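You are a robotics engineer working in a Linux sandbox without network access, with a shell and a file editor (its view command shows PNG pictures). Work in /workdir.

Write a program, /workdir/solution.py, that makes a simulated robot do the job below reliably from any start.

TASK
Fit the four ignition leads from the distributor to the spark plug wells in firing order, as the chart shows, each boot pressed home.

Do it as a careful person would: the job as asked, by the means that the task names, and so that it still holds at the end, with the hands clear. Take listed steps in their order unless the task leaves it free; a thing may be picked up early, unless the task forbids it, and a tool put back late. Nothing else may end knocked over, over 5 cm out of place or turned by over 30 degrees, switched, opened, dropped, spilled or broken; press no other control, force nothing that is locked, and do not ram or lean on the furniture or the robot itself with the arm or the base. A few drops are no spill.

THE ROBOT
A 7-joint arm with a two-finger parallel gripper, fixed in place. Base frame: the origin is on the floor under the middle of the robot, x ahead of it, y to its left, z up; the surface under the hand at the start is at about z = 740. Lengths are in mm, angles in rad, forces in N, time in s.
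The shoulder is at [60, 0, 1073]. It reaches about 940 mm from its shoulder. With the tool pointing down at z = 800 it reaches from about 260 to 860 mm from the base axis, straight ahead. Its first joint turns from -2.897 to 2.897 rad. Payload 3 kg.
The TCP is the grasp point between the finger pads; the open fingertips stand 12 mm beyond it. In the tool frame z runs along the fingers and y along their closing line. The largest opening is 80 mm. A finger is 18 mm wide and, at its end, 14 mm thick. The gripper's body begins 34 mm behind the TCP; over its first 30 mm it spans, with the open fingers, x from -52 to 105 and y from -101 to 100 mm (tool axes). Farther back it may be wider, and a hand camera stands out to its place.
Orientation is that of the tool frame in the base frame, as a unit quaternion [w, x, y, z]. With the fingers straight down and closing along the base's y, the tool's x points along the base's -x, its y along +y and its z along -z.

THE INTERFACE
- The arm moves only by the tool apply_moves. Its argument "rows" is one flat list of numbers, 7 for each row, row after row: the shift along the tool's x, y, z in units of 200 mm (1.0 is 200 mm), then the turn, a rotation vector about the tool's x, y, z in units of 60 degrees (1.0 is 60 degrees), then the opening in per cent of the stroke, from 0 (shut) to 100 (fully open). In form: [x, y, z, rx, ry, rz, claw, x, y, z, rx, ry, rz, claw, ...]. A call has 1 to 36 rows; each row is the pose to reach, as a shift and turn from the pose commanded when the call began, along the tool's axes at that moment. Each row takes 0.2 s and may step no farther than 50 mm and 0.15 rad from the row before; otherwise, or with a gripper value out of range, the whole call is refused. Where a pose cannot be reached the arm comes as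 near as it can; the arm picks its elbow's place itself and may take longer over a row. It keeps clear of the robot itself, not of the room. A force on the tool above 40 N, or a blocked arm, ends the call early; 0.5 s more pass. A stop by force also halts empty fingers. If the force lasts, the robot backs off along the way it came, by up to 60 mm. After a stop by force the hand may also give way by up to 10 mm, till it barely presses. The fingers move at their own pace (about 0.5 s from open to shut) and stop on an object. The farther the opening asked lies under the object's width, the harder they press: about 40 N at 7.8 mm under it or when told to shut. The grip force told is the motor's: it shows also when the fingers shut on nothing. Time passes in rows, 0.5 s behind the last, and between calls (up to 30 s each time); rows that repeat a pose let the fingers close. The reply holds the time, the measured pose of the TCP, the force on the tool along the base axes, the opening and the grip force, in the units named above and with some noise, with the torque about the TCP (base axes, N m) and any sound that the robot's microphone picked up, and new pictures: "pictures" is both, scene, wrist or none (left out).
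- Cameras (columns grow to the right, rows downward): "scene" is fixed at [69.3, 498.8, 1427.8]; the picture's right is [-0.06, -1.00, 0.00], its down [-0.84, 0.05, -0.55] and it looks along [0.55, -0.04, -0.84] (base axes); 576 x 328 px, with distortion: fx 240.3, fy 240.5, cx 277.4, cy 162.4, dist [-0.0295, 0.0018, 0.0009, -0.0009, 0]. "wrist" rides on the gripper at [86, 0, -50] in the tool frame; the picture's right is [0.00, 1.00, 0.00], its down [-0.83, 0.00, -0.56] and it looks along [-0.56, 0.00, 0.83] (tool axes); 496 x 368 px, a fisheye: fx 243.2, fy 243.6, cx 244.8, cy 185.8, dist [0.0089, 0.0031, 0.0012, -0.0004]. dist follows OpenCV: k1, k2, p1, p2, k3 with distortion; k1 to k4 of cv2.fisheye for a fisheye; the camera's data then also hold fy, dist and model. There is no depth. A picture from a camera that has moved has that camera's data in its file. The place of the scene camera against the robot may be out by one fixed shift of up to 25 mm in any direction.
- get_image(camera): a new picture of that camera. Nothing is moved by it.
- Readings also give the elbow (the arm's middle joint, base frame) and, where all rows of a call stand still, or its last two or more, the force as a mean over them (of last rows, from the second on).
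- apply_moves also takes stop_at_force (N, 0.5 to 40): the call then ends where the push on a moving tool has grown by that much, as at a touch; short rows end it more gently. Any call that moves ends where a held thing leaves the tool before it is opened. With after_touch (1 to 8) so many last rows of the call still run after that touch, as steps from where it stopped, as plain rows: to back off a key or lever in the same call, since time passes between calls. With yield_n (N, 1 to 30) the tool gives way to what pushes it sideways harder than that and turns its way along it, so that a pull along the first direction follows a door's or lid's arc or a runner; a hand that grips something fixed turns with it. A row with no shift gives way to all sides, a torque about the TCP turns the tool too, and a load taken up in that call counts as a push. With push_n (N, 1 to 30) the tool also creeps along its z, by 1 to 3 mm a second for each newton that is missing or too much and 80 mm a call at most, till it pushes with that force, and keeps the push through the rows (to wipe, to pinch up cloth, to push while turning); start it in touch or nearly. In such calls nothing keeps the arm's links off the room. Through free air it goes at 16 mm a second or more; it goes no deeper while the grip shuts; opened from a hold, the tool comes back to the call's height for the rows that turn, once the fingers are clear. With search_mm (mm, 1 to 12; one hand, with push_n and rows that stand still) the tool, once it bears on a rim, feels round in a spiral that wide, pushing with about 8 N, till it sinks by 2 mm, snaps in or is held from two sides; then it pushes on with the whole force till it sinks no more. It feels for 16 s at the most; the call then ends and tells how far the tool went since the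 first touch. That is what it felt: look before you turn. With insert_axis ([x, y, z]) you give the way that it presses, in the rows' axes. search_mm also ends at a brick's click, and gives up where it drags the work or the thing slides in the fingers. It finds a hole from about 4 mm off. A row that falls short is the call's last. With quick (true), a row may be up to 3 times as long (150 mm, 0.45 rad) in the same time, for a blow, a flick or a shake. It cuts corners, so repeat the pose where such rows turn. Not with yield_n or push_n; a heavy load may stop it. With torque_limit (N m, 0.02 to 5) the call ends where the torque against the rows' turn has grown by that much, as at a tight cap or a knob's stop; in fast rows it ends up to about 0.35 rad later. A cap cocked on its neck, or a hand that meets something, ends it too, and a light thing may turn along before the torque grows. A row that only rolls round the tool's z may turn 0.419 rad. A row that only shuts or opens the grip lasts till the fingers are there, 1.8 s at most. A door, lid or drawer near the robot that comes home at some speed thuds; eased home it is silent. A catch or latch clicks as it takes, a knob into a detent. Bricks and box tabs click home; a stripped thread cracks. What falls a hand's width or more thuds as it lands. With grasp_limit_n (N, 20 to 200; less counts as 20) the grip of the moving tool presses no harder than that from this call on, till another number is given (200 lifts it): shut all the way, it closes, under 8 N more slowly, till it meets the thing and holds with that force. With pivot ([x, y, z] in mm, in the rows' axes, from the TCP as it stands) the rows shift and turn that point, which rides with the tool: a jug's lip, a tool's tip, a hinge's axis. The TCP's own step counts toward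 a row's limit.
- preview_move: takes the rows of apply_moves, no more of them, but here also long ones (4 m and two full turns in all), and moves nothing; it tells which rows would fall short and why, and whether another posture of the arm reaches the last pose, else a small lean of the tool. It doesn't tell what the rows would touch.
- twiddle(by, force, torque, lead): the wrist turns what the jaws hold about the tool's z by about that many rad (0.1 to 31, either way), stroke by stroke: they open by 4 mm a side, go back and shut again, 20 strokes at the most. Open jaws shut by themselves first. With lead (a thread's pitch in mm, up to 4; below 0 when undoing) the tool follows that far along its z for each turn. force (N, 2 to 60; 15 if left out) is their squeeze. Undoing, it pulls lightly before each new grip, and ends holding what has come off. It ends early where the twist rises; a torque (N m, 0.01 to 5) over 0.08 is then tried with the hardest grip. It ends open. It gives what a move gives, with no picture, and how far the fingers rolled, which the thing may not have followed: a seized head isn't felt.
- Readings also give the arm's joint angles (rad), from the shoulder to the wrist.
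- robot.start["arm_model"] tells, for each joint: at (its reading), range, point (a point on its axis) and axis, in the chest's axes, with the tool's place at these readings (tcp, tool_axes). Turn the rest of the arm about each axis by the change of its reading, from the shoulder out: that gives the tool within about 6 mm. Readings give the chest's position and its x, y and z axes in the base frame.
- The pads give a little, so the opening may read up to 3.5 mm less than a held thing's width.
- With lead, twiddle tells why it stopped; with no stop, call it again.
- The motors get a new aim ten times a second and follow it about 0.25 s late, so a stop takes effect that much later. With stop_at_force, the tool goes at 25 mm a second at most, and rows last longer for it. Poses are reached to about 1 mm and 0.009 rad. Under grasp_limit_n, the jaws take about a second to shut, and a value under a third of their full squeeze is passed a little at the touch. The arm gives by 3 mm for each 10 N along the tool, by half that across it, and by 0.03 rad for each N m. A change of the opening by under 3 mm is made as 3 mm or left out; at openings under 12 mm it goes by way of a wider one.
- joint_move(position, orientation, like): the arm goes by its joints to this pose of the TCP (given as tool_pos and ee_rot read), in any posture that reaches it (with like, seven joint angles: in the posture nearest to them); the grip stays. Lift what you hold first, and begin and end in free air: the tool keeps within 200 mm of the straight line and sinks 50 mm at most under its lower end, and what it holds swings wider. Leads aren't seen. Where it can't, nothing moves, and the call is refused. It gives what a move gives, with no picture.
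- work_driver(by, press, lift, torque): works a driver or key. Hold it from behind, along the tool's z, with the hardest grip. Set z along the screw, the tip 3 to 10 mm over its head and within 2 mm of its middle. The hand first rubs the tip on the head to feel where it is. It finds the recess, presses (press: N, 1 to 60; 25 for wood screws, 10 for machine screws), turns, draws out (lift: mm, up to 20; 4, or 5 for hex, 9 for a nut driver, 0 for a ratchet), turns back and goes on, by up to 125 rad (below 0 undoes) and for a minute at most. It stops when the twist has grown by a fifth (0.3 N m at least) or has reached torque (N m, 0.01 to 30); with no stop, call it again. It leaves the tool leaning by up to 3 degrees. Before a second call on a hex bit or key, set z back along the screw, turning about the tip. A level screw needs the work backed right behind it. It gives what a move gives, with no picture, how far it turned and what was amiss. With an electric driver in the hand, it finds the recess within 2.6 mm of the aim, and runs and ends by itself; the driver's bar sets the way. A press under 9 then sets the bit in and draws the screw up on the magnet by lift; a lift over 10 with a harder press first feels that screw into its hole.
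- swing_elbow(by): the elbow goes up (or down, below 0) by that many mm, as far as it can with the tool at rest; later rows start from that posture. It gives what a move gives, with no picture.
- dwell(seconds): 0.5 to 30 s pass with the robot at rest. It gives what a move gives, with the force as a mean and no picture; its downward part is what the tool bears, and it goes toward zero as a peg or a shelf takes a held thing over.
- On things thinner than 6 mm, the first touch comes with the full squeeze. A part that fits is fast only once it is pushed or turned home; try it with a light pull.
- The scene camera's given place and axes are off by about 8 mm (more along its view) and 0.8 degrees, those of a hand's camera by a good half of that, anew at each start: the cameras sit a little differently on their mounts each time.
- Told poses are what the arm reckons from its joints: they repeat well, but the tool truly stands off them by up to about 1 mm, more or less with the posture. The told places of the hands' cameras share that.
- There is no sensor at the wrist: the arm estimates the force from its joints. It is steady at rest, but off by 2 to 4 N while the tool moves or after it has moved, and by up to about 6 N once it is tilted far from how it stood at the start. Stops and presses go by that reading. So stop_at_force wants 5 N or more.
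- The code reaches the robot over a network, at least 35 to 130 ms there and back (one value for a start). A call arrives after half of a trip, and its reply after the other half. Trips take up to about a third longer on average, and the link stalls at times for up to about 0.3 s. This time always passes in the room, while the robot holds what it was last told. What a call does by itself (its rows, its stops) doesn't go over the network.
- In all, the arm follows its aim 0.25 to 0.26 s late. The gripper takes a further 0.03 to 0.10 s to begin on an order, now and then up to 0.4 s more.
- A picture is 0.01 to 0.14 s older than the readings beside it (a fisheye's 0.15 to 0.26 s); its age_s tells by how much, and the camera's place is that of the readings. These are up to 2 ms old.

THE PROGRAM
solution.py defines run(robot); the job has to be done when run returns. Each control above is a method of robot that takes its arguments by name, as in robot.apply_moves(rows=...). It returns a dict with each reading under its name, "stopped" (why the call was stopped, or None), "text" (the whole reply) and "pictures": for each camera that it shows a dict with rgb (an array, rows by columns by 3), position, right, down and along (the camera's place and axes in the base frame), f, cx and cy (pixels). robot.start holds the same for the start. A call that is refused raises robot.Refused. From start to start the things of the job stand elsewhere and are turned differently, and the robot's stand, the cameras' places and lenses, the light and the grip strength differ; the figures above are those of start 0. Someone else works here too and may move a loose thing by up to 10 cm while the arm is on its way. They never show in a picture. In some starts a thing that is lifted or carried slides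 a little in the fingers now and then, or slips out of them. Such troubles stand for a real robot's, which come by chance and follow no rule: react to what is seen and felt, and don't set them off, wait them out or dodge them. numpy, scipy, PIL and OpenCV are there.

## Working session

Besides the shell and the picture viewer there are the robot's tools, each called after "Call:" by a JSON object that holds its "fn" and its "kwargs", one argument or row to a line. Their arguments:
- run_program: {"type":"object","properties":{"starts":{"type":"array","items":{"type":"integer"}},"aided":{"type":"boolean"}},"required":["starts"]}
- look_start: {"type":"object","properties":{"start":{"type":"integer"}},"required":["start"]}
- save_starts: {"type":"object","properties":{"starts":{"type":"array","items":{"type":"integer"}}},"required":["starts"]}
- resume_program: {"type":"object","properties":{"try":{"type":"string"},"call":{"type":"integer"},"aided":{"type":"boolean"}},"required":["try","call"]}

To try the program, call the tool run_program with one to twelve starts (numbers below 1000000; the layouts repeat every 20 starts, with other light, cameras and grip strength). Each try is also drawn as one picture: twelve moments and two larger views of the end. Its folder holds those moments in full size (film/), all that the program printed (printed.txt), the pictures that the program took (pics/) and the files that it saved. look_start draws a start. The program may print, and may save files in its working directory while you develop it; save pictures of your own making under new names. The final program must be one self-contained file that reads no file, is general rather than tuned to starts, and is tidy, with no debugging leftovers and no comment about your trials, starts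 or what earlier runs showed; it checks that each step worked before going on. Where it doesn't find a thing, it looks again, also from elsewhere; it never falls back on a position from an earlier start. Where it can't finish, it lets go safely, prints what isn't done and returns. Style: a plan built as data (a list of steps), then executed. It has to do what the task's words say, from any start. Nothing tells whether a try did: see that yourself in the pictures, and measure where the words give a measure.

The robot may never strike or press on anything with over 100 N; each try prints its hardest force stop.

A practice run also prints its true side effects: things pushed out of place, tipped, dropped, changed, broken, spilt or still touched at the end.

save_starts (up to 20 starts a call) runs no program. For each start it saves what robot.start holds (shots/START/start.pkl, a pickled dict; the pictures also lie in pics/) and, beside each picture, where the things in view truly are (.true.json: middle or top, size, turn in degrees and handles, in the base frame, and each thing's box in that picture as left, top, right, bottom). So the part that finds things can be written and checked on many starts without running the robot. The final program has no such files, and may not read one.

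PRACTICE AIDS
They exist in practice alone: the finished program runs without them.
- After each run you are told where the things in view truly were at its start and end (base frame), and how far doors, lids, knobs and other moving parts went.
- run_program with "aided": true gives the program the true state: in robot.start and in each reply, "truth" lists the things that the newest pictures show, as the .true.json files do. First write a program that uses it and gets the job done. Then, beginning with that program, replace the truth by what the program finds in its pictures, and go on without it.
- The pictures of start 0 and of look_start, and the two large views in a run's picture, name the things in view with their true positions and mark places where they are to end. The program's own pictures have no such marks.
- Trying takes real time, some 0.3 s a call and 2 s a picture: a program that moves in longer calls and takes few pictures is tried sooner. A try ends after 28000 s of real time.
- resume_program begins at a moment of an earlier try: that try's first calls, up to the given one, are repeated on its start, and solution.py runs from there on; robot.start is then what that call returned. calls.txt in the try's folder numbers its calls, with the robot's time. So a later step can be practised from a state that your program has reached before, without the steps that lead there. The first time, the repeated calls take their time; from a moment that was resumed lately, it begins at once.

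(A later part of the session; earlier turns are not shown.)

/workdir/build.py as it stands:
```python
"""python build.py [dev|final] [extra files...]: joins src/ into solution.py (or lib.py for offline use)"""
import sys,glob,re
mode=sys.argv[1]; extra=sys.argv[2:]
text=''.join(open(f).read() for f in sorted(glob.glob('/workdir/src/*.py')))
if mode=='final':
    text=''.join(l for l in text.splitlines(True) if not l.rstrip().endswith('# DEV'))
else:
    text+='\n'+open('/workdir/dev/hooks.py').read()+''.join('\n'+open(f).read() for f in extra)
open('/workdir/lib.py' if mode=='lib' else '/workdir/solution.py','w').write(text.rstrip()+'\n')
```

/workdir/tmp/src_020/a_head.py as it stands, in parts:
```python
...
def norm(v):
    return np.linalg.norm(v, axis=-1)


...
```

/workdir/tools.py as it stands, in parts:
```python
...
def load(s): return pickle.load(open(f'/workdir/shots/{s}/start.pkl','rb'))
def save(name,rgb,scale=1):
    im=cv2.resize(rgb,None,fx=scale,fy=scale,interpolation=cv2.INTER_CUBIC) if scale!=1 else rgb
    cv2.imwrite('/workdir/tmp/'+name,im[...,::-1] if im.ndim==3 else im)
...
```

```bash
cd /workdir && cat dev/x_ref.py; cat dev/sub.py; cat dev/hooks.py | head -120; cat dev/s.py
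```

```text
def run(robot):
    robot.start["pictures"]=robot.get_image(camera="scene")["pictures"]
    arm=Arm(robot); arm.opening=0; K=arm.kinematics
    def go(q):
        q=np.array(q,float); p,a,_,_=K.forward(q[None]); t=arm.reading['t']
        try: arm.swing_to((p[0],a[0]),q); print('ok',q.round(2),arm.joints.round(2),arm.pose[0].round(),round(arm.reading['t']-t,1))
        except robot.Refused as r: print('REF',q.round(2),p[0].round(),r)
    print(arm.joints)
    go([-1.18,0.13,1.41,2.17,-0.15,1.52,0.06])
    b=0.12
    go([b-2.2,0.02,2.2,1.55,0,1.55,0])
    go([b-1.1,0.02,1.1,1.55,0,1.55,0])
    go([b,0.02,0,1.55,0,1.55,0])
    go([b+1.1,0.02,-1.1,1.55,0,1.55,0])
    go([b,-0.45,0,2.05,0,1.55,0])
def sub(p,*pairs):
    s=open('/workdir/'+p).read()
    for a,b in pairs:
        assert s.count(a)==1,(p,a,s.count(a))
        s=s.replace(a,b)
    open('/workdir/'+p,'w').write(s)
def cut(f,a,b,new):
    f='/workdir/'+f; s=open(f).read(); i=s.index(a); j=s.index(b,i) if b else len(s); open(f,'w').write(s[:i]+new+s[j:])
import pickle, time
LOG=[]; TAG=['']
def fmt(x):
    if isinstance(x,np.ndarray): return np.array2string(x,precision=2 if np.abs(x).max(initial=0)<10 else 1,suppress_small=True,max_line_width=250)
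    if isinstance(x,(float,np.floating)): return f'{x:.2f}'
    return str(x)
OFFLINE=__name__=='lib'
def note(*a):
    s=' '.join(fmt(x) for x in a)
    if OFFLINE: print(s)
    else: open('notes.txt','a').write(s+'\n')
def note_move(arm,path):
    r=arm.reading
    note('   mv',r['t'],path[-1][0],'err',arm.pose[0]-path[-1][0],'F',arm.force.round(1),'w',arm.width,'q',np.array(r['joint angles']),(r['stopped'] or '')[:90],'HEARD '+str(r.get('heard')) if 'heard' in r['text'] else '')
def note_picture(arm,camera,picture,reply):
    d=dict(picture); d['rgb']=cv2.imencode('.png',np.asarray(d['rgb']))[1]
    note('   pic',len(LOG),camera,TAG[0])
    LOG.append(reply.get('truth'))
    pickle.dump(dict(picture=d,camera=camera,pose=arm.pose,width=arm.width,mount=arm.mount.copy(),truth=reply.get('truth'),tag=TAG[0],t=arm.reading['t']),open('pics.pkl','ab'))
def read_log(folder):
    f=open(folder+'/pics.pkl','rb'); out=[]
    while True:
        try: d=pickle.load(f)
        except EOFError: return out
        d['picture']['rgb']=cv2.imdecode(d['picture']['rgb'],1)
        v=View(d['picture'],d['pose'],hand_outline(d['pose'],d['width'])).remount(np.append(d['mount'],0)[:7]) if d['camera']=='wrist' else View(d['picture'])
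        v.tag=d['tag']; v.t=d['t']; v.truth=d.get('truth'); out.append(v)

def note_truth(tag,boot):
    T=[t for x in LOG[-1:] if x for t in x if ('spark' if boot.kind is PLUG else 'distributor') in t['name']]
    c=boot.at(-3 if boot.kind is PLUG else -9.5)
    if T:
        t=min(T,key=lambda t:norm(c-t['centre'])); note('  truth',tag,'est-true',c-t['centre'],'tilt',np.arccos(-boot.axis[2])/DEG,t.get('tilt'),'yaw',t.get('yaw'))
def note_state(job,tag):
    pickle.dump(dict(tag=tag,n=len(LOG),engine=(job.room.engine.origin,job.room.engine.azimuth),chart=(job.room.chart.origin,job.room.chart.azimuth),mount=job.arm.mount,
        leads=[({k.name:(b.shoulder,b.axis) for k,b in l.boots.items()},l.line) for l in job.room.leads]),open('state.pkl','ab'))
def describe(job,p):
    x=job.arm.kinematics.polar(p[0][None],p[1][None])[0]
    return f"{job.room.engine.local(p[0]).round().astype(int).tolist()} h{wrap(x[0]+x[3]-job.room.engine.azimuth)/DEG:.0f} t{(x[4:6]/DEG).round().astype(int).tolist()}"
def note_plan(job,move):
    note("  move cost",move.cost,"alpha",round(np.arctan2(move.held.axis[0],move.held.axis[2])/DEG),move.held.shoulder,describe(job,move.path[0]),'->',describe(job,move.path[-1]),'q',move.joints)
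def note_hang(arm):
    T=[t for x in LOG[-1:] if x for t in x if 'distributor' in t['name']]
    if T:
        t=min(T,key=lambda t:norm(arm.pose[0]-t['centre'])); y=unit(arm.pose[1][:,1]*[1,1,0])
        note('  hang ahead/left/up',(t['centre']-arm.pose[0])@np.array([np.cross(y,UP),y,UP]).T,'tilt',t.get('tilt'))
def dev_bias(planner,held,sweep): return 0
def dev_carry(job,move): note("  landing",job.room.engine.local(move.landing))
"""s.py RUN starts: one line per step attempt"""
import sys,re
for s in sys.argv[2:]:
    d=f'/workdir/runs/{sys.argv[1]}_start{s}/'; out=[]; tries=0
    for l in open(d+'notes.txt'):
        w=l.replace('[',' ').replace(']',' ').split()
        if not w: continue
        if w[0]=='try': tries+=1; continue
        if tries and w[0] not in('mv','pic'): out.append(f'd{tries}'); tries=0
        if w[0]=='STEP':
            name={'first':'1','second':'2','third':'3','fourth':'4'}.get(w[3],w[1]+' ')+(w[5][0].upper() if w[1]=='seat' else '')
            if w[1] in('find','measure','read') and w[-2]=='0': continue
            out.append(('\n' if w[-2]=='0' and name[1]=='P' else '| ')+name+('' if w[-2]=='0' else '.'+w[-2])+'@'+w[-1].split('.')[0])
        elif w[0]=='move': out.append(f'c{float(w[2]):.0f}a{w[4]}')
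        elif w[0]=='press': out.append(f'p{float(w[3]):.0f}')
        elif w[0]=='ready' and float(w[1])<0.6: out.append('ready'+w[1])
        elif w[0]=='TROUBLE': out.append('!'+' '.join(w[1:])[:60].replace('the ',''))
        elif w[0]=='refused' or w[0]=='preview': out.append(w[0][:4])
        elif w[0]=='free' : out.append('f')
        elif w[0]=='NB': out.append(w[1].upper())
        elif w[0]=='truth' and sum(float(x)**2 for x in w[3:6])>9: out.append(f'{w[1]}err{sum(float(x)**2 for x in w[3:6])**.5:.0f}')
        elif w[0]=='mv':
            m=re.search(r'limit at (\d+)',l)
            if m: out.append('F'+m.group(1))
            if 'HEARD' in l and w[-1]!='snap': out.append(w[-1].upper())
    print('==',s,open(d+'printed.txt').read().strip().split('\n')[-1][:80],' '.join(out))
```

```bash
cd /workdir && ls runs | tr '\n' ' ' | cut -c1-3000; echo; for r in runs/01[5-9]* runs/020*; do grep -H -B1 "truth held" $r/notes.txt | grep -v "^--" | awk -v r=$r 'NR%2==1{p=$3} NR%2==0{$1="";print r,p,$0}' ; done | sed 's/runs\///; s/truth held est-true//' > tmp/held.txt; wc -l tmp/held.txt; python - <<'E'
import re,numpy as np
for l in open('/workdir/tmp/held.txt'):
    w=l.replace('[',' ').replace(']',' ').split()
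    e=np.array(list(map(float,w[2:5])))
    if np.linalg.norm(e)>3.5 or (w[7]!='None' and abs(float(w[7])-float(w[6]))>9): print(l.strip())
E
```

```text
002_start0 003_start0 004_start0 005_start0 006_start0 007_start0 008_start0 008_start1 008_start2 008_start3 008_start4 008_start5 008_start6 008_start7 008_start8 008_start9 009_start0 010_start0 010_start8 010_start9 011_start0 011_start4 011_start8 011_start9 012_start8 013_start0 013_start2 013_start5 013_start8 014_start0 014_start2 014_start5 014_start8 015_start2 015_start5 015_start8 016_start5 016_start8 017_start1 017_start11 017_start12 017_start15 017_start3 017_start4 017_start7 017_start9 018_start1 018_start11 018_start12 018_start3 018_start4 018_start5 018_start7 018_start9 019_start20 019_start22 019_start23 019_start24 019_start25 019_start26 019_start27 019_start29 019_start31 019_start32 019_start34 019_start38 020_start41 020_start43 020_start44 020_start45 020_start48 020_start49 020_start51 020_start52 020_start54 020_start55 020_start57 020_start59 021_start59 022_start59 

329 tmp/held.txt
017_start1 50   [ 2.13 6.6 -0.83] tilt 0.18 16 yaw -11.00
017_start1 70   [-3.36 0.65 0.92] tilt 0.02 9 yaw 60.00
017_start1 79   [ 4.08 -0.55 0. ] tilt 0.59 7 yaw 58.00
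017_start12 101   [-3.11 2.3 -0.13] tilt 0.29 11 yaw 16.00
017_start15 72   [-2.86 2.72 2.09] tilt 0.29 8 yaw 45.00
017_start3 30   [0.32 0.73 6.54] tilt 0.22 0 yaw 30.00
017_start3 52   [ 4.15 1.04 -0.74] tilt 0.04 9 yaw -66.00
017_start3 61   [3.46 2.48 2.46] tilt 0.51 9 yaw 115.00
017_start4 416   [ 3.19 -1.88 1.6 ] tilt 0.23 21 yaw -130.00
017_start7 57   [ 2.62 4.37 -0.08] tilt 0.18 7 yaw 11.00
017_start9 201   [-1.1 -3.48 0.37] tilt 0.36 1 yaw -23.00
017_start9 260   [-1.58 -7.3 -0.3 ] tilt 0.28 15 yaw -29.00
018_start1 48   [ 0.24 2.79 -0.02] tilt 0.34 16 yaw 163.00
019_start23 43   [-4.17 0.32 2.53] tilt 0.41 6 yaw 82.00
019_start23 68   [0.26 0.94 3.51] tilt 0.54 4 yaw -135.00
019_start23 81   [-3.26 1.43 -0.57] tilt 0.08 3 yaw -134.00
019_start23 193   [-0.06 -0.09 -1.67] tilt 0.13 20 yaw -123.00
019_start24 59   [-3.31 2.54 0.5 ] tilt 0.30 11 yaw 43.00
019_start27 30   [-4.69 -0.89 0.94] tilt 0.39 6 yaw 154.00
019_start29 29   [ 20.6 -15.3 52.6] tilt 0.39 23 yaw -9.00
019_start29 52   [ 6.4 -2.62 -1.53] tilt 0.14 17 yaw 59.00
019_start29 63   [ 0.28 -5.49 0.62] tilt 0.21 14 yaw 15.00
019_start31 29   [ 2.28 -1.06 -2.72] tilt 0.20 4 yaw -23.00
019_start31 62   [-3.63 1.51 -0.67] tilt 0.33 11 yaw -98.00
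019_start32 77   [ 1.13 -0.92 -3.53] tilt 0.29 8 yaw 45.00
020_start43 68   [1.71 2.9 1.13] tilt 0.26 6 yaw -54.00
020_start43 117   [-0.42 0.53 -1.54] tilt 0.55 11 yaw 23.00
020_start48 78   [-12.8 3.2 3.3] tilt 0.22 43 yaw -103.00
020_start48 112   [-3. 1.3 13.6] tilt 0.59 15 yaw 32.00
020_start49 40   [-1.47 4.34 1.35] tilt 0.42 3 yaw 8.00
020_start52 97   [ 1.93 3.34 -0.96] tilt 0.29 8 yaw 145.00
020_start57 135   [ 3.07 3.07 -0.73] tilt 0.36 9 yaw 137.00
020_start57 144   [10.3 -3.9 -0.6] tilt 0.28 4 yaw -132.00
020_start59 20   [ 3.3 2.39 -1.4 ] tilt 0.39 8 yaw -51.00
```

```bash
cd /workdir && cat dev/v1.py dev/v3.py dev/st.py; python dev/st.py 020_57 1237 1330 | cut -c1-200
```

```text
import sys; sys.path.insert(0,'/workdir')
from lib import *
import tools
ims=[]
for a in sys.argv[1:]:
    if '_' in a: V=read_log('runs/'+a.replace('_','_start')); name=a
    else:
        im=np.asarray(V[int(a)].picture['rgb']).copy()
        im=(255*(im/255.)**0.75).astype(np.uint8)
        im=cv2.resize(im,(496,368),interpolation=cv2.INTER_CUBIC); cv2.putText(im,f'{name}:{a}',(3,14),0,0.5,(255,255,0)); ims.append(im)
tools.save('v.png',tools.tile(ims,3))
"""v3.py run pics...: like v1 but scene pictures are cropped round the engine"""
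import sys; sys.path.insert(0,'/workdir')
from lib import *
import tools
ims=[]
for a in sys.argv[1:]:
    if '_' in a:
        d='runs/'+a.replace('_','_start'); V=read_log(d); name=a; E=pickle.load(open(d+'/state.pkl','rb'))['engine']
    else:
        v=V[int(a)]; im=np.asarray(v.picture['rgb']).copy()
        im=(255*(im/255.)**0.75).astype(np.uint8)
        if im.shape[1]>500:
            p=v.picture; dd=np.array(E[0])+[0,0,110]+60*level(E[1])*0-p['position']; z=dd@p['along']; c=np.array([p['cx']+p['f']*(dd@p['right'])/z,p['cy']+p['f']*(dd@p['down'])/z])
            s=2.6; im=cv2.warpAffine(im,np.array([[s,0,248-s*c[0]],[0,s,200-s*c[1]]]),(496,368),flags=cv2.INTER_CUBIC)
        cv2.putText(im,f'{name}:{a}',(3,14),0,0.5,(255,255,0)); ims.append(im)
tools.save('v.png',tools.tile(ims,3))
"""st.py run_start t0 t1: notes without moves"""
import sys
t=0; o=''
for l in open('/workdir/runs/'+sys.argv[1].replace('_','_start')+'/notes.txt'):
    w=l.split()
    if not w: continue
    if w[0]=='mv': t=float(w[1])
    elif float(sys.argv[2])<=t<=float(sys.argv[3]): o+=w[1]+w[2][0].replace('w','')+' ' if w[0]=='pic' else l.strip().replace('np.float64','')[:150]+'\n'
print(o)
STEP seat the fourth lead's distributor boot 0 1237.20
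136 137 138 139 140 141 found distributor boot [-77.7  -7.5  14. ] [-0.   -0.01 -1.  ] 0.81
found distributor boot [-33.2 115.2  50. ] [-0.47 -0.16  0.87] 0.61
free [(0.7), (0.11)] [-77.  -7.   1.] True
truth free est-true [ 0.03  0.64 -0.56] tilt 1.38 2 yaw 134.00
options 431 5.39 466 0.00
move cost 29.66 alpha 50 [13.3  0.  13.7] [-78, -9, 35] h16 t[2, -50] -> [22, 139, 46] h112 t[0, -50] q [-0.81  0.72  2.    2.17 -0.66  1.37  0.4 ]
142 143s 144 truth held est-true [10.3 -3.9 -0.6] tilt 0.28 4 yaw -132.00
try [ 1.12  0.16 -9.4 ]
press [-0.41  1.01  0.6 ] 7 [-5.8 -4.  24.7]
```

```bash
cd /workdir && python build.py lib && python dev/v1.py 020_57 142 144 020_48 78 112 019_29 29 52 63 019_23 193 017_9 260 017_1 50 020_44 30 020_59 20
```

```text
(no output)
```

View /workdir/tmp/v.png

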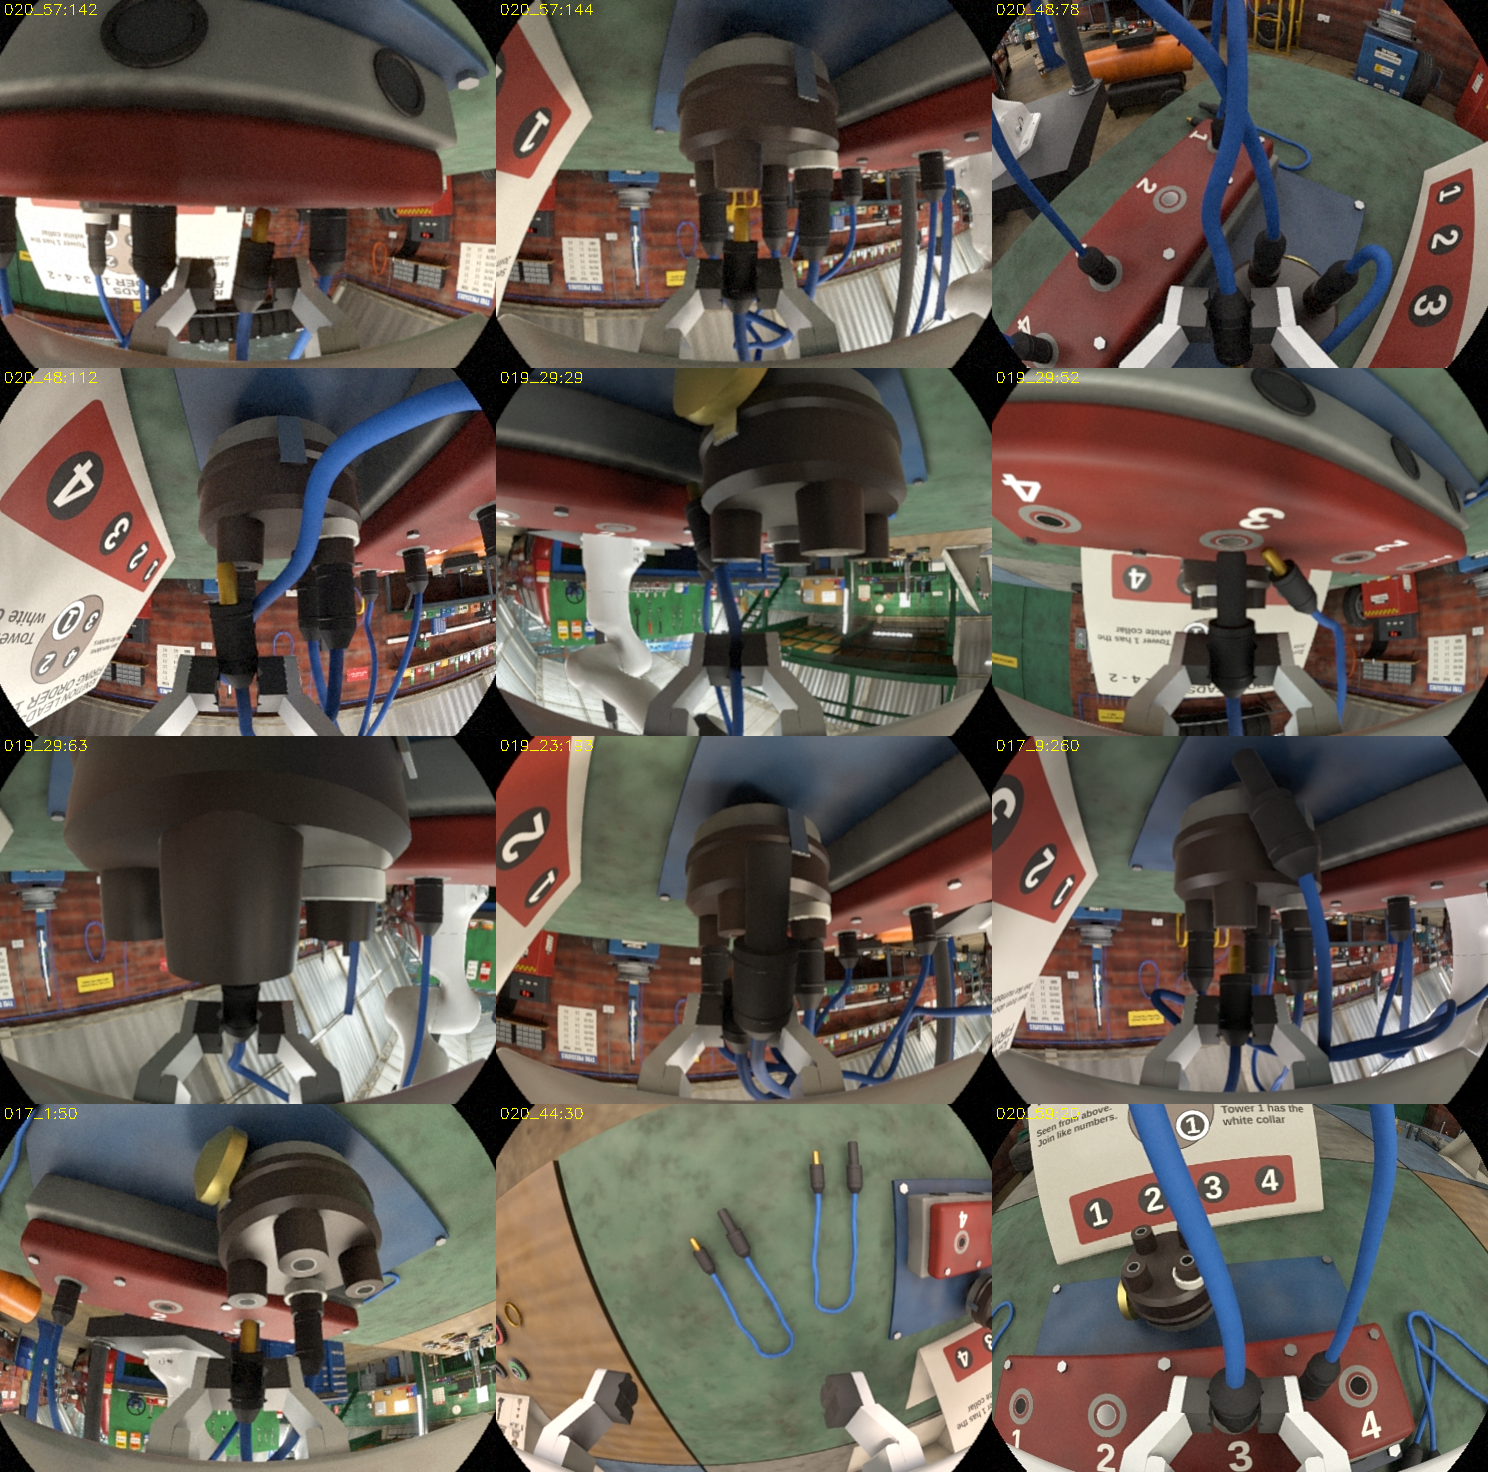

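```bash
cd /workdir && awk '$1=="mv"{t=$2} t>575 && t<700' runs/020_start48/notes.txt | sed 's/ q \[.*\]//' | cut -c1-150 | head -75
```

```text
   mv 575.10 [284.5 403.  860.1] err [-0.1  0.   0. ] F [0.6 1.2 0.4] w 28.90  
   mv 577.50 [302.2 425.7 843.9] err [-0.12  0.27 -0.54] F [ 0.1 -0.6  0. ] w 28.90  
   pic 65 wrist seat the third lead's distributor boot
   mv 579.00 [302.1 426.  843.4] err [0.  0.  0.3] F [ 0.1 -0.1  0.9] w 14.80  
   mv 586.70 [436.4 419.1 877.1] err [-72.1  12.8 177. ] F [-1.1  0.4  1.8] w 14.80  
   mv 592.30 [436.4 419.1 877.1] err [1.09 0.97 1.25] F [0.4 0.8 2.9] w 14.80  
   pic 66 scene seat the third lead's distributor boot
   pic 67 wrist seat the third lead's distributor boot
  truth held est-true [ 0.7   0.88 -0.99] tilt 0.20 5 yaw 108.00
   mv 595.10 [436.3 419.1 859.8] err [0.75 0.08 9.06] F [0.8 0.4 4.4] w 14.80 stopped in row 10: the force on the tool changed by as much as was asked
  try [-0.86 -0.29  0.06]
   mv 597.80 [435.5 419.  860.4] err [-0.26 -0.01  7.04] F [1.7 0.7 4.6] w 14.80 stopped in row 10: the force on the tool changed by as much as was as
  try [ 1.4   0.02 -1.42]
   mv 602.50 [435.8 412.2 859.9] err [ 0.7  -0.25  8.97] F [0.5 0.2 4.1] w 14.80 stopped in row 20: the force on the tool changed by as much as was as
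  try [1.94 7.21 0.15]
   mv 606.20 [434.7 418.9 859.9] err [0.49 0.59 5.12] F [1.9 0.  5.3] w 14.80 stopped in row 13: the force on the tool changed by as much as was asked
  try [ 2.16 -0.9  -3.75]
   mv 609.40 [434.5 419.2 859.9] err [0.18 0.81 6.11] F [1.7 1.1 5.5] w 14.80 stopped in row 12: the force on the tool changed by as much as was asked
  try [ 2.08 -0.82 -2.8 ]
   mv 612.20 [434.8 419.2 859.8] err [-1.43 -0.83  8.88] F [0.2 1.6 2.7] w 14.80 stopped in row 11: the force on the tool changed by as much as was as
  try [ 4.09  0.54 -0.05]
   mv 615.20 [435.  420.2 859.9] err [ 0.2  -0.56  6.14] F [-0.8  0.4  3.3] w 14.80 stopped in row 11: the force on the tool changed by as much as was
  try [ 1.4  -0.77 -2.81]
   mv 618.50 [434.8 420.4 859.8] err [ 0.45 -0.54  4.8 ] F [-0.2 -0.7  5.6] w 14.80 stopped in row 12: the force on the tool changed by as much as was
  try [ 1.6  -0.96 -4.19]
   mv 621.50 [434.3 420.4 859.8] err [-0.21  0.63  7.18] F [ 0.1 -0.2  3.9] w 14.80 stopped in row 12: the force on the tool changed by as much as was
  try [ 1.74 -1.94 -1.85]
   mv 624.80 [434.1 420.  859.9] err [ 0.22 -0.53  4.13] F [-0.8 -1.1  4.3] w 14.80 stopped in row 11: the force on the tool changed by as much as was
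  try [ 1.42 -0.81 -4.86]
   mv 628.30 [433.7 419.7 859.9] err [ 0.04 -0.07  4.94] F [ 1.3 -1.1  3.6] w 14.80 stopped in row 13: the force on the tool changed by as much as was
  try [ 1.8  -0.83 -4.07]
   mv 631.40 [431.8 419.7 859.7] err [-0.15  1.18  7.75] F [0.4 0.  3.7] w 14.80 stopped in row 12: the force on the tool changed by as much as was as
  try [ 1.5  -2.39 -1.37]
   mv 636.20 [431.9 412.9 859.7] err [-0.46 -0.82  9.43] F [-0.1  0.9  2.6] w 14.80 stopped in row 21: the force on the tool changed by as much as was
  try [2.03 6.4  0.26]
   mv 639.40 [431.3 419.7 859.7] err [-0.59  0.35  7.65] F [1.1 0.6 3.8] w 14.80 stopped in row 13: the force on the tool changed by as much as was as
  try [ 1.92 -1.78 -1.45]
   mv 642.70 [433.  419.9 859.9] err [ 0.15 -0.29  5.03] F [-0.2 -2.   4.9] w 14.80 stopped in row 12: the force on the tool changed by as much as was
  try [ 1.51 -0.78 -3.99]
   mv 646.20 [435.2 420.2 859.9] err [-0.18 -0.18  4.63] F [ 0.4 -1.5  3.3] w 14.80 stopped in row 13: the force on the tool changed by as much as was
  try [ 1.69 -0.85 -4.3 ]
   mv 649.30 [435.2 420.2 859.9] err [0.   0.41 6.54] F [0.3 0.  2.2] w 14.80 stopped in row 12: the force on the tool changed by as much as was asked
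  try [ 1.35 -1.36 -2.41]
   mv 652.40 [435.9 420.  859.9] err [-0.1  -0.18  4.23] F [-0.7 -1.1  2.9] w 14.80 stopped in row 11: the force on the tool changed by as much as was
  try [ 1.93 -0.91 -4.62]
   mv 656.10 [436.7 420.1 859.8] err [0.04 0.12 3.97] F [-1.1 -0.9  2.6] w 14.80 stopped in row 13: the force on the tool changed by as much as was as
  try [ 1.86 -1.12 -4.82]
   mv 660.40 [441.9 420.8 859.1] err [-0.62 -0.2   3.05] F [-1.7 -0.5  3.6] w 14.80 stopped in row 17: the force on the tool changed by as much as was
  try [ 2.49 -0.67 -5.42]
   mv 664.20 [444.4 421.1 858.4] err [-0.14  0.16  6.5 ] F [-0.8 -0.3  2.5] w 14.80 stopped in row 15: the force on the tool changed by as much as was
  try [ 2.09 -1.07 -1.71]
   mv 669.10 [430.5 419.2 859.7] err [1.21 0.26 7.13] F [0.7 1.  2.9] w 14.80 stopped in row 21: the force on the tool changed by as much as was asked
  try [ 0.65 -1.17 -2.03]
   mv 673.80 [435.5 413.1 859.9] err [-0.7   0.29  8.78] F [-0.5  0.3  1.9] w 14.80 stopped in row 20: the force on the tool changed by as much as was
  try [ 2.35  5.68 -0.13]
   mv 677.40 [431.8 419.4 859.8] err [0.66 0.07 6.04] F [-0.9 -0.8  4.3] w 14.80 stopped in row 13: the force on the tool changed by as much as was as
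  try [ 1.34 -1.04 -3.09]
  TROUBLE the boot found no way in
   pic 68 wrist seat the third lead's distributor boot
   pic 69 scene seat the third lead's distributor boot
   mv 685.50 [302.2 425.7 863.9] err [ 17.4   9.5 191. ] F [0.4 0.4 0.9] w 14.80  
   mv 692.60 [302.2 425.7 863.9] err [-0.52  0.17 -0.14] F [1.  0.2 1.6] w 14.80  
   mv 694.20 [302.2 425.7 843.9] err [0.68 0.17 0.26] F [1.3 0.4 1.1] w 14.80  
   mv 695.40 [302.9 425.9 844.2] err [-0.2  0.   0. ] F [1.2 0.4 1.2] w 23.90  
```

```bash
cd /workdir && python dev/v1.py 020_48 65 67 68 113 114; awk '$1=="mv"{t=$2} t>1070 && t<1200' runs/020_start48/notes.txt | grep -v "mv " | cut -c1-150 | head -40
```

```text
   pic 110 wrist seat the fourth lead's distributor boot
   pic 111 scene seat the fourth lead's distributor boot
   pic 112 wrist seat the fourth lead's distributor boot
  truth held est-true [-3.   1.3 13.6] tilt 0.59 15 yaw 32.00
  try [ 0.  -0.1 14.4]
  try [-1.7 -0.1 13.4]
  try [-2.75  6.69  5.4 ]
  try [-2.37  0.16  4.84]
  press [-0.8   2.77  0.82] 7 [-3.4  4.2 26.5]
  press [-2.24  2.96 -2.77] 7 [-3.9  6.3 30.1]
  press [-0.95 -0.69 -2.1 ] 7 [-5.8 -9.  22.6]
  press [-0.28 -0.65 -2.2 ] 7 [-5.2 -5.6 20.4]
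  press [-0.66 -0.5  -2.27] 7 [-6.3 -3.8 19.5]
  TROUBLE the boot is not home yet
   pic 113 wrist seat the fourth lead's distributor boot
   pic 114 scene seat the fourth lead's distributor boot
STEP seat the fourth lead's distributor boot 1 1180.10
   pic 115 wrist seat the fourth lead's distributor boot
   pic 116 wrist seat the fourth lead's distributor boot
   pic 117 wrist seat the fourth lead's distributor boot
   pic 118 wrist seat the fourth lead's distributor boot
```

View /workdir/tmp/v.png

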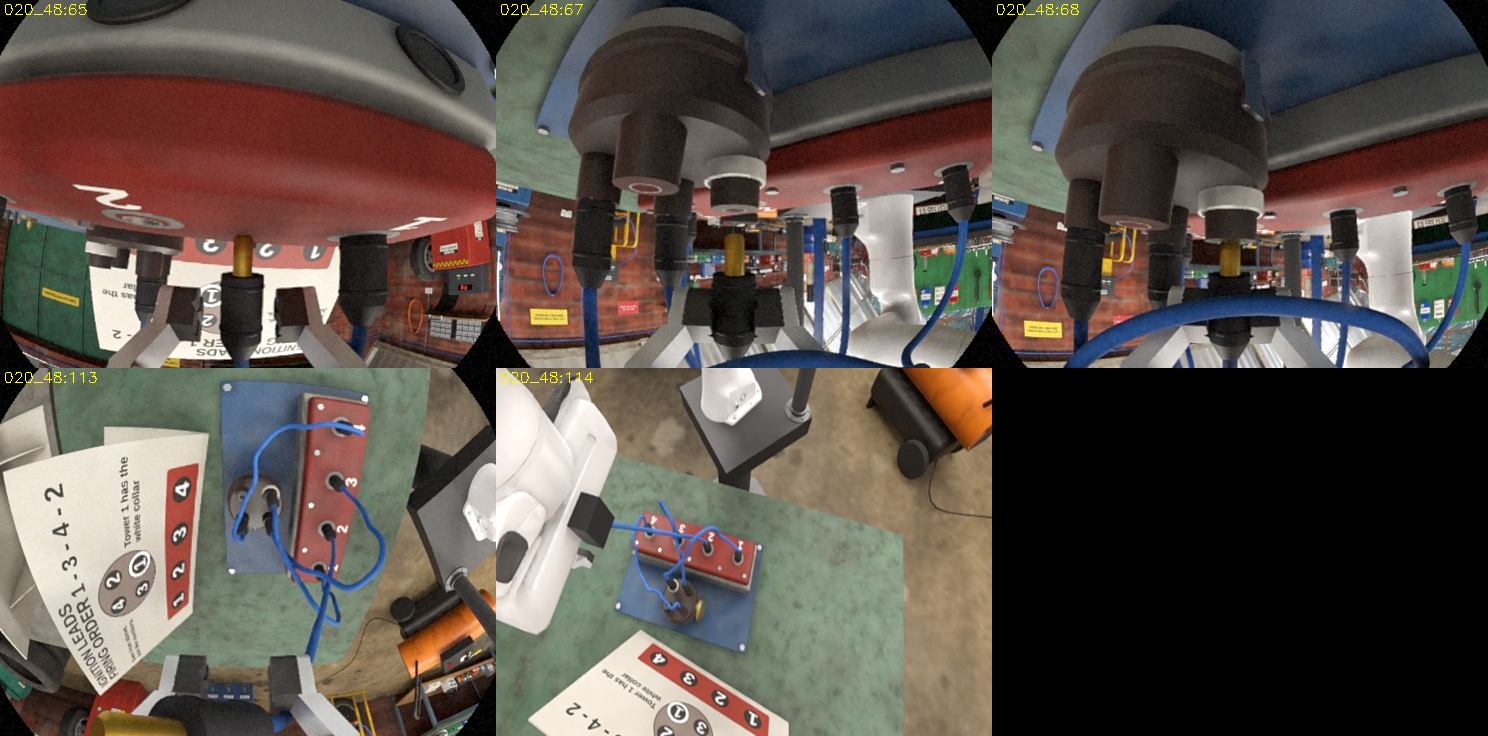

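```bash
cd /workdir && awk '$1=="mv"{t=$2} t>335 && t<470' runs/020_start44/notes.txt | sed 's/err \[[^]]*\]//' | cut -c1-215 | head -70
```

```text
   mv 335.40 [544.6 361.2 998.1]  F [ 1.3  1.3 -0.7] w 80.00 q [ 0.65  0.24 -0.01  1.95  0.    0.95 -0.61]  
   pic 45 wrist seat the second lead's distributor boot
    found distributor boot [90.4 19.7 15.5] [-0.2  -0.27 -0.94] 0.90
  free [np.float64(0.66)] [88. 18.  1.] True
  truth free est-true [ 0.46 -0.3  -0.57] tilt 18.18 18 yaw 68.00
   options 413 9.16 327 0.00
   mv 344.00 [544.7 360.9 997.7]  F [ 1.3  1.3 -0.7] w 35.60 q [ 0.65  0.24 -0.01  1.95  0.    0.95 -0.61]  
  move cost 39.28 alpha 50 [ 9.9  0.  17.8] [89, 21, 36] h-45 t[2, -32] -> [-27, 138, 45] h-90 t[0, -50] q [ 1.48  0.26 -0.81  1.72  0.19  1.25  0.62]
   mv 345.20 [ 544.3  360.9 1114.1]  F [ 0.8  1.  -0.2] w 35.60 q [ 0.64  0.14 -0.    1.77  0.    1.22 -0.61]  
   mv 347.60 [ 509.3  422.5 1114.1]  F [ 0.1  0.7 -0.7] w 35.60 q [ 1.47  0.25 -0.8   1.72  0.19  1.25  0.62]  
   mv 350.90 [509.3 422.5 897. ]  F [0.6 2.4 0.6] w 35.60 q [ 1.6   0.52 -0.82  2.21 -0.32  0.23  1.2 ]  
   mv 353.10 [509.3 422.5 864.5]  F [-0.4  1.6  0.5] w 35.60 q [ 1.56  0.59 -0.78  2.2  -0.3   0.17  1.21]  
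   mv 354.40 [509.3 422.7 864.8]  F [-0.4  1.5  0.5] w 26.60 q [ 1.56  0.59 -0.78  2.2  -0.3   0.18  1.21]  
   mv 356.80 [534.5 422.  844.7]  F [ 1.1  0.9 -0.2] w 26.60 q [ 1.46  0.67 -0.71  2.13 -0.27  0.14  1.19]  
   pic 46 wrist seat the second lead's distributor boot
   mv 358.30 [535.2 421.9 844.5]  F [ 1.1  0.8 -0.2] w 14.60 q [ 1.46  0.67 -0.71  2.13 -0.27  0.14  1.19]  
   mv 361.20 [534.3 587.3 877.3]  F [ 0.6  0.1 -5.8] w 14.60 q [ 1.62  0.56 -0.88  2.11 -0.41  0.39  1.21] stopped in row 8: the force on the tool passed its limit at 61 N (the readings are from af 
  TROUBLE the arm was stopped: stopped in row 8: the force on the tool passed its limit at 61 N (the readings are from after the stop); the commanded pose is now the measured one
   pic 47 wrist seat the second lead's distributor boot
   pic 48 scene seat the second lead's distributor boot
   mv 363.50 [534.5 422.  864.7]  F [ 0.8  0.9 -0.3] w 14.60 q [ 1.45  0.61 -0.71  2.15 -0.29  0.17  1.18]  
   mv 365.10 [534.5 422.  844.7]  F [0.1 0.6 0. ] w 14.40 q [ 1.45  0.66 -0.71  2.13 -0.29  0.14  1.19]  
   mv 366.30 [534.7 422.3 844.7]  F [0.1 0.6 0.1] w 24.40 q [ 1.45  0.66 -0.71  2.13 -0.29  0.14  1.19]  
   mv 370.10 [ 509.4  422.8 1114.1]  F [ 1.4  2.8 -4.2] w 24.40 q [ 1.61  0.53 -0.83  2.2  -0.34  0.26  1.21] stopped in row 10: the force on the tool changed by as much as was asked; the commanded po 
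  NB snag [ 1.4  2.8 -4.2]
   mv 370.90 [509.4 422.8 889.4]  F [ 2.6  1.5 -4.4] w 24.40 q [ 1.58  0.53 -0.8   2.21 -0.32  0.2   1.21]  
   mv 372.40 [ 472.4  424.3 1114.1]  F [ 3.4  0.9 -4. ] w 24.40 q [ 1.62  0.52 -0.84  2.22 -0.34  0.26  1.23] stopped in row 2: the force on the tool changed by as much as was asked; the commanded pos 
  NB snag [ 3.4  0.9 -4. ]
   mv 373.30 [509.4 422.8 889.4]  F [ 2.7  0.7 -1.8] w 24.40 q [ 1.58  0.53 -0.81  2.21 -0.33  0.21  1.2 ]  
   mv 375.30 [ 487.8  493.6 1114.1]  F [ 3.   0.  -2.9] w 24.40 q [ 1.59  0.56 -0.79  2.16 -0.31  0.25  1.23] stopped in row 4: the force on the tool changed by as much as was asked; the commanded pos 
  NB snag [ 3.   0.  -2.9]
   mv 376.70 [509.4 422.8 889.4]  F [ 2.4  1.9 -1.3] w 24.40 q [ 1.59  0.53 -0.81  2.2  -0.33  0.23  1.21]  
   mv 379.10 [ 488.7  353.7 1114.1]  F [ 2.3  2.7 -2.4] w 24.40 q [ 1.67  0.5  -0.91  2.29 -0.37  0.24  1.24] stopped in row 5: the force on the tool changed by as much as was asked; the commanded pos 
  NB snag [ 2.3  2.7 -2.4]
   mv 381.10 [509.4 422.8 889.4]  F [ 1.7 -1.  -5. ] w 24.40 q [ 1.58  0.53 -0.81  2.21 -0.33  0.2   1.21]  
   mv 384.70 [ 565.8  422.8 1114.1]  F [-0.7  0.4 -4.3] w 24.40 q [ 1.41  0.59 -0.73  2.05 -0.3   0.24  1.08] stopped in row 8: the force on the tool changed by as much as was asked; the commanded pos 
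  NB snag [-0.7  0.4 -4.3]
   mv 388.00 [509.4 422.8 889.4]  F [ 2.3  0.7 -1.5] w 24.40 q [ 1.57  0.53 -0.8   2.21 -0.32  0.23  1.21]  
STEP seat the second lead's distributor boot 1 388.00
   mv 390.50 [ 513.2  378.  1045.9]  F [ 5.8  4.1 -9.8] w 24.40 q [ 1.24  0.39 -0.52  2.13 -0.21  0.54  0.51] the force on the tool passed its limit at 58 N (the readings are from after the stop); the 
  TROUBLE the arm was stopped: the force on the tool passed its limit at 58 N (the readings are from after the stop); the commanded pose is now the measured one
   pic 49 wrist seat the second lead's distributor boot
   pic 50 scene seat the second lead's distributor boot
STEP seat the second lead's distributor boot 2 390.50
   mv 392.50 [ 493.1  350.5 1035.8]  F [-2.2  2.  -1.8] w 24.40 q [ 1.2   0.39 -0.47  2.1  -0.22  0.64  0.4 ] the force on the tool passed its limit at 62 N (the readings are from after the stop); the 
  TROUBLE the arm was stopped: the force on the tool passed its limit at 62 N (the readings are from after the stop); the commanded pose is now the measured one
   pic 51 wrist seat the second lead's distributor boot
   pic 52 scene seat the second lead's distributor boot
STEP seat the second lead's distributor boot 3 392.50
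   mv 394.60 [ 519.4  381.1 1114.1]  F [0.1 0.9 0.2] w 24.40 q [ 1.19  0.09 -0.43  1.89 -0.3   1.12  0.35]  
   mv 397.80 [ 530.9  366.5 1044.8]  F [0.3 1.1 1.5] w 24.40 q [ 0.72  0.07 -0.14  2.15  0.68  0.74 -1.44]  
   mv 399.30 [ 531.1  366.9 1045.5]  F [0.  0.9 1.3] w 79.60 q [ 0.72  0.07 -0.14  2.15  0.68  0.74 -1.44]  
   pic 53 wrist seat the second lead's distributor boot
   mv 400.70 [ 531.9  366.4 1114.1]  F [ 0.3  0.7 -0.8] w 79.60 q [ 0.71 -0.01 -0.14  2.07  0.57  0.87 -1.32]  
   mv 403.80 [ 408.1  434.3 1113. ]  F [ 0.3  0.6 -0.3] w 79.60 q [ 0.85 -0.    0.05  1.96 -0.    1.19  0.3 ]  
   pic 54 wrist seat the second lead's distributor boot
   mv 406.70 [ 338.1  522.2 1032.1]  F [0.3 0.2 0.8] w 79.60 q [ 1.15  0.13  0.01  2.04 -0.43  0.92  1.57]  
   pic 55 wrist seat the second lead's distributor boot
   mv 411.50 [ 476.4  551.1 1110.1]  F [ 0.9  1.9 -0.1] w 79.60 q [ 1.07  0.58 -0.    1.16 -0.48  1.61 -1.15]  
   pic 56 wrist seat the second lead's distributor boot
   mv 416.70 [ 478.8  446.9 1000.7]  F [ 0.   1.3 -0.1] w 79.60 q [ 0.99  0.23 -0.07  2.01 -0.65  0.89  1.76]  
   pic 57 wrist seat the second lead's distributor boot
   mv 422.20 [ 556.7  376.2 1114.1]  F [ 0.2  0.5 -0.3] w 79.60 q [ 0.55  0.17  0.05  1.75  0.18  1.17 -1.36]  
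   mv 423.20 [ 556.7  376.2 1020.4]  F [0.4 1.5 0.5] w 79.60 q [ 0.55  0.25  0.07  1.9   0.19  0.96 -1.39]  
   pic 58 wrist seat the second lead's distributor boot
    found distributor boot [90.2 22.7 14.6] [-0.25 -0.27 -0.93] 0.83
  free [np.float64(0.65)] [87. 19.  1.] True
  truth free est-true [-0.5   0.09 -0.83] tilt 20.05 21 yaw 59.00
   options 400 8.23 327 0.00
   mv 432.10 [ 556.2  376.1 1020.7]  F [0.4 1.4 0.4] w 36.20 q [ 0.55  0.25  0.07  1.9   0.19  0.96 -1.39]  
```

```bash
cd /workdir && python dev/v3.py 020_44 46 47 48 49 50 52; grep -n -i "touch\|struck\|side eff\|hardest" runs/020_start44/*.txt | head
```

```text
(no output)
```

View /workdir/tmp/v.png

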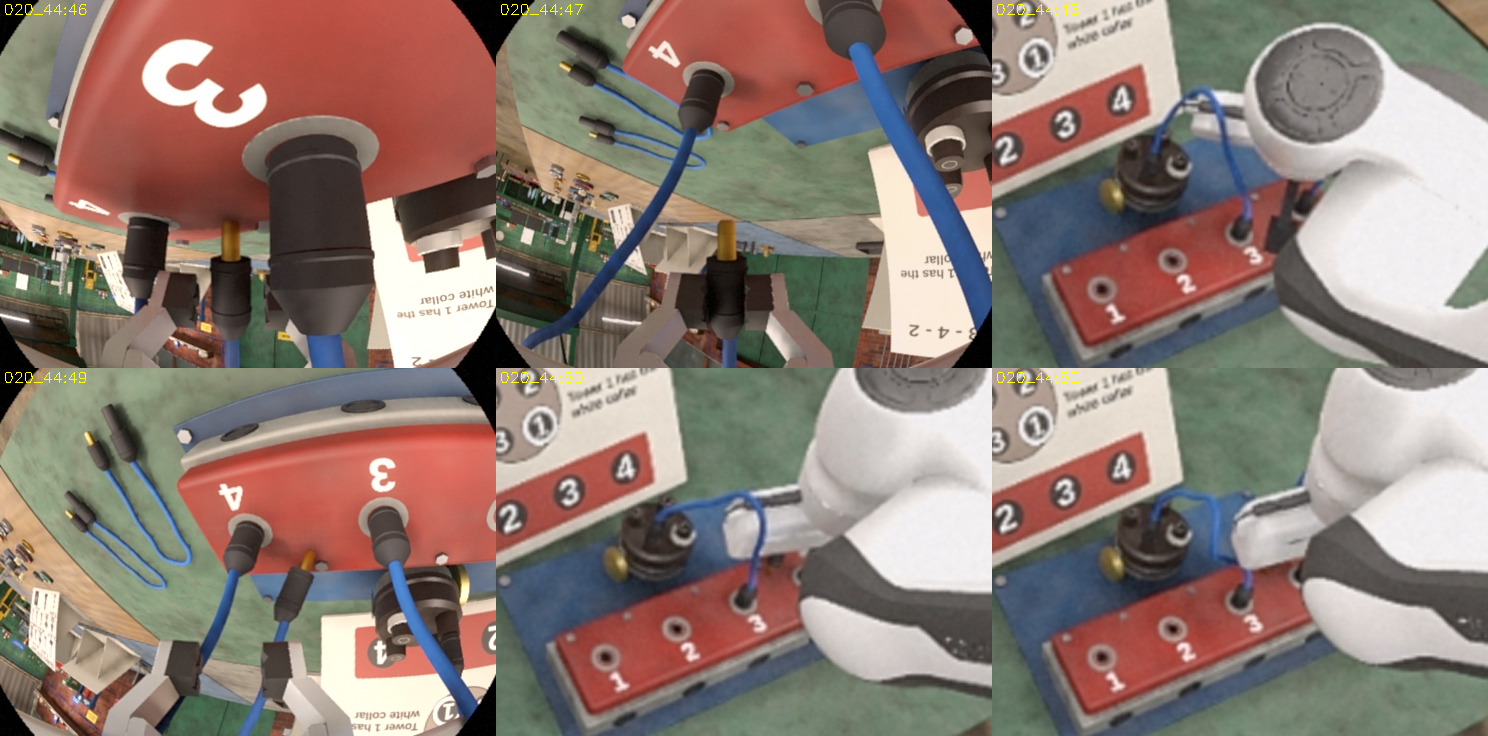

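```bash
cd /workdir && ls dev/x_* dev/res* 2>/dev/null; cat build.py; grep -n "36[0-9]\.[0-9]" runs/020_start44/calls.txt | head -20; grep -c "NB snag" runs/019*/notes.txt runs/020*/notes.txt | grep -v ":0"; grep -o "limit at [0-9]* N" runs/01[7-9]*/notes.txt runs/020*/notes.txt
```

```text
dev/x_mast.py
dev/x_press.py
dev/x_ref.py
"""python build.py [dev|final] [extra files...]: joins src/ into solution.py (or lib.py for offline use)"""
import sys,glob,re
mode=sys.argv[1]; extra=sys.argv[2:]
text=''.join(open(f).read() for f in sorted(glob.glob('/workdir/src/*.py')))
if mode=='final':
    text=''.join(l for l in text.splitlines(True) if not l.rstrip().endswith('# DEV'))
else:
    text+='\n'+open('/workdir/dev/hooks.py').read()+''.join('\n'+open(f).read() for f in extra)
open('/workdir/lib.py' if mode=='lib' else '/workdir/solution.py','w').write(text.rstrip()+'\n')
164:164 361.2 s apply_moves
165:165 361.3 s get_image
166:166 361.4 s get_image
167:167 363.5 s apply_moves
168:168 365.1 s apply_moves
169:169 366.3 s apply_moves
170:170 366.4 s preview_move
runs/019_start23/notes.txt:1
runs/019_start24/notes.txt:1
runs/019_start27/notes.txt:1
runs/019_start31/notes.txt:1
runs/020_start44/notes.txt:5
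runs/020_start51/notes.txt:1
runs/017_start1/notes.txt:limit at 62 N
runs/017_start1/notes.txt:limit at 62 N
runs/017_start1/notes.txt:limit at 50 N
runs/017_start1/notes.txt:limit at 50 N
runs/017_start11/notes.txt:limit at 61 N
runs/017_start11/notes.txt:limit at 61 N
runs/017_start12/notes.txt:limit at 54 N
runs/017_start12/notes.txt:limit at 54 N
runs/017_start12/notes.txt:limit at 43 N
runs/017_start12/notes.txt:limit at 66 N
runs/017_start12/notes.txt:limit at 66 N
runs/017_start3/notes.txt:limit at 54 N
runs/017_start3/notes.txt:limit at 54 N
runs/017_start3/notes.txt:limit at 55 N
runs/017_start3/notes.txt:limit at 55 N
runs/017_start3/notes.txt:limit at 48 N
runs/017_start3/notes.txt:limit at 48 N
runs/017_start3/notes.txt:limit at 68 N
runs/017_start3/notes.txt:limit at 68 N
runs/017_start3/notes.txt:limit at 47 N
runs/017_start3/notes.txt:limit at 47 N
runs/017_start4/notes.txt:limit at 56 N
runs/017_start4/notes.txt:limit at 56 N
runs/017_start7/notes.txt:limit at 41 N
runs/018_start1/notes.txt:limit at 50 N
runs/018_start1/notes.txt:limit at 50 N
runs/018_start1/notes.txt:limit at 48 N
runs/018_start1/notes.txt:limit at 48 N
runs/018_start11/notes.txt:limit at 57 N
runs/018_start11/notes.txt:limit at 57 N
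runs/018_start11/notes.txt:limit at 60 N
runs/018_start11/notes.txt:limit at 60 N
runs/018_start3/notes.txt:limit at 51 N
runs/018_start3/notes.txt:limit at 51 N
runs/019_start23/notes.txt:limit at 40 N
runs/019_start32/notes.txt:limit at 40 N
runs/020_start44/notes.txt:limit at 61 N
runs/020_start44/notes.txt:limit at 61 N
runs/020_start44/notes.txt:limit at 58 N
runs/020_start44/notes.txt:limit at 58 N
runs/020_start44/notes.txt:limit at 62 N
runs/020_start44/notes.txt:limit at 62 N
runs/020_start57/notes.txt:limit at 47 N
runs/020_start57/notes.txt:limit at 47 N
runs/020_start59/notes.txt:limit at 40 N
```

```bash
cd /workdir && cat dev/x_mast.py | head -30; python - <<'E'
import json,numpy as np,glob
for s in range(20):
    c=json.load(open(glob.glob(f'shots/{s}/pics/*scene.json')[0]))
    T=json.load(open(glob.glob(f'shots/{s}/pics/*scene.true.json')[0]))
    T=T if isinstance(T,list) else T.get('things',T)
    b=[round(np.degrees(np.arctan2(t['centre'][1],t['centre'][0]-60))) for t in T if 'boot' in t['name'] and 'centre' in t]
    print(s,np.round(c['position']),min(b),max(b))
E
```

```text
def run(robot):
    arm=Arm(robot); K=arm.kinematics
    cam=np.array(robot.start['pictures']['scene']['position'])
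    for target in (cam-[0,0,100],cam-[0,0,200],(cam+[-157,150*np.sign(cam[1]),cam[2]])/2-[0,0,150]):
        path=K.arc(arm.pose,(target,lean(azimuth_of(target-K.shoulder),0)),20)
        r=robot.preview_move(rows=arm.rows(arm.offsets(path)[1:])); note('preview',target,r['text'][:400])
    for place,head in (([450,100,1200],100),([550,250,1300],120)):
        pose=(np.array(place,float),lean(np.float64(head*DEG),60*DEG))
        j,e=K.postures(*stacked([[pose]])); note(e)
        arm.swing_to(pose,j[0]); arm.photo()
0 [  69.  499. 1428.] 0 91
1 [ 390.  638. 1426.] 20 90
2 [  50.  631. 1428.] -41 46
3 [  67.  500. 1266.] 16 90
4 [ 220.  636. 1265.] 12 88
5 [ 228.  639. 1425.] 25 93
6 [ 240.  484. 1274.] -37 48
7 [  59.  634. 1427.] 5 88
8 [ 395.  632. 1268.] -2 94
9 [ 215. -631. 1428.] -86 8
10 [ 392.  635. 1266.] 4 85
11 [ 417. -478. 1435.] 24 91
12 [ 217.  641. 1423.] 19 87
13 [  66. -625. 1438.] -31 56
14 [ 235.  506. 1266.] 15 86
15 [ 232.  495. 1424.] 12 86
16 [ 391.  648. 1423.] 11 96
17 [  71.  507. 1270.] 12 82
18 [ 410. -628. 1432.] 11 90
19 [ 236. -474. 1440.] 17 92
```

```bash
cd /workdir && ls runs/020_start44/film | head -20; python - <<'E'
from PIL import Image
import glob
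f=sorted(glob.glob('/workdir/runs/020_start44/film/*'))
im=Image.open('/workdir/runs/020_start44/film.png'); print(im.size); im.thumbnail((1300,1300)); im.save('/workdir/tmp/v.png')
E
```

```text
00_0s.png
01_33s.png
02_76s.png
03_132s.png
04_186s.png
05_268s.png
06_381s.png
07_480s.png
08_650s.png
09_733s.png
10_862s.png
11_994s.png
(1280, 1000)
```

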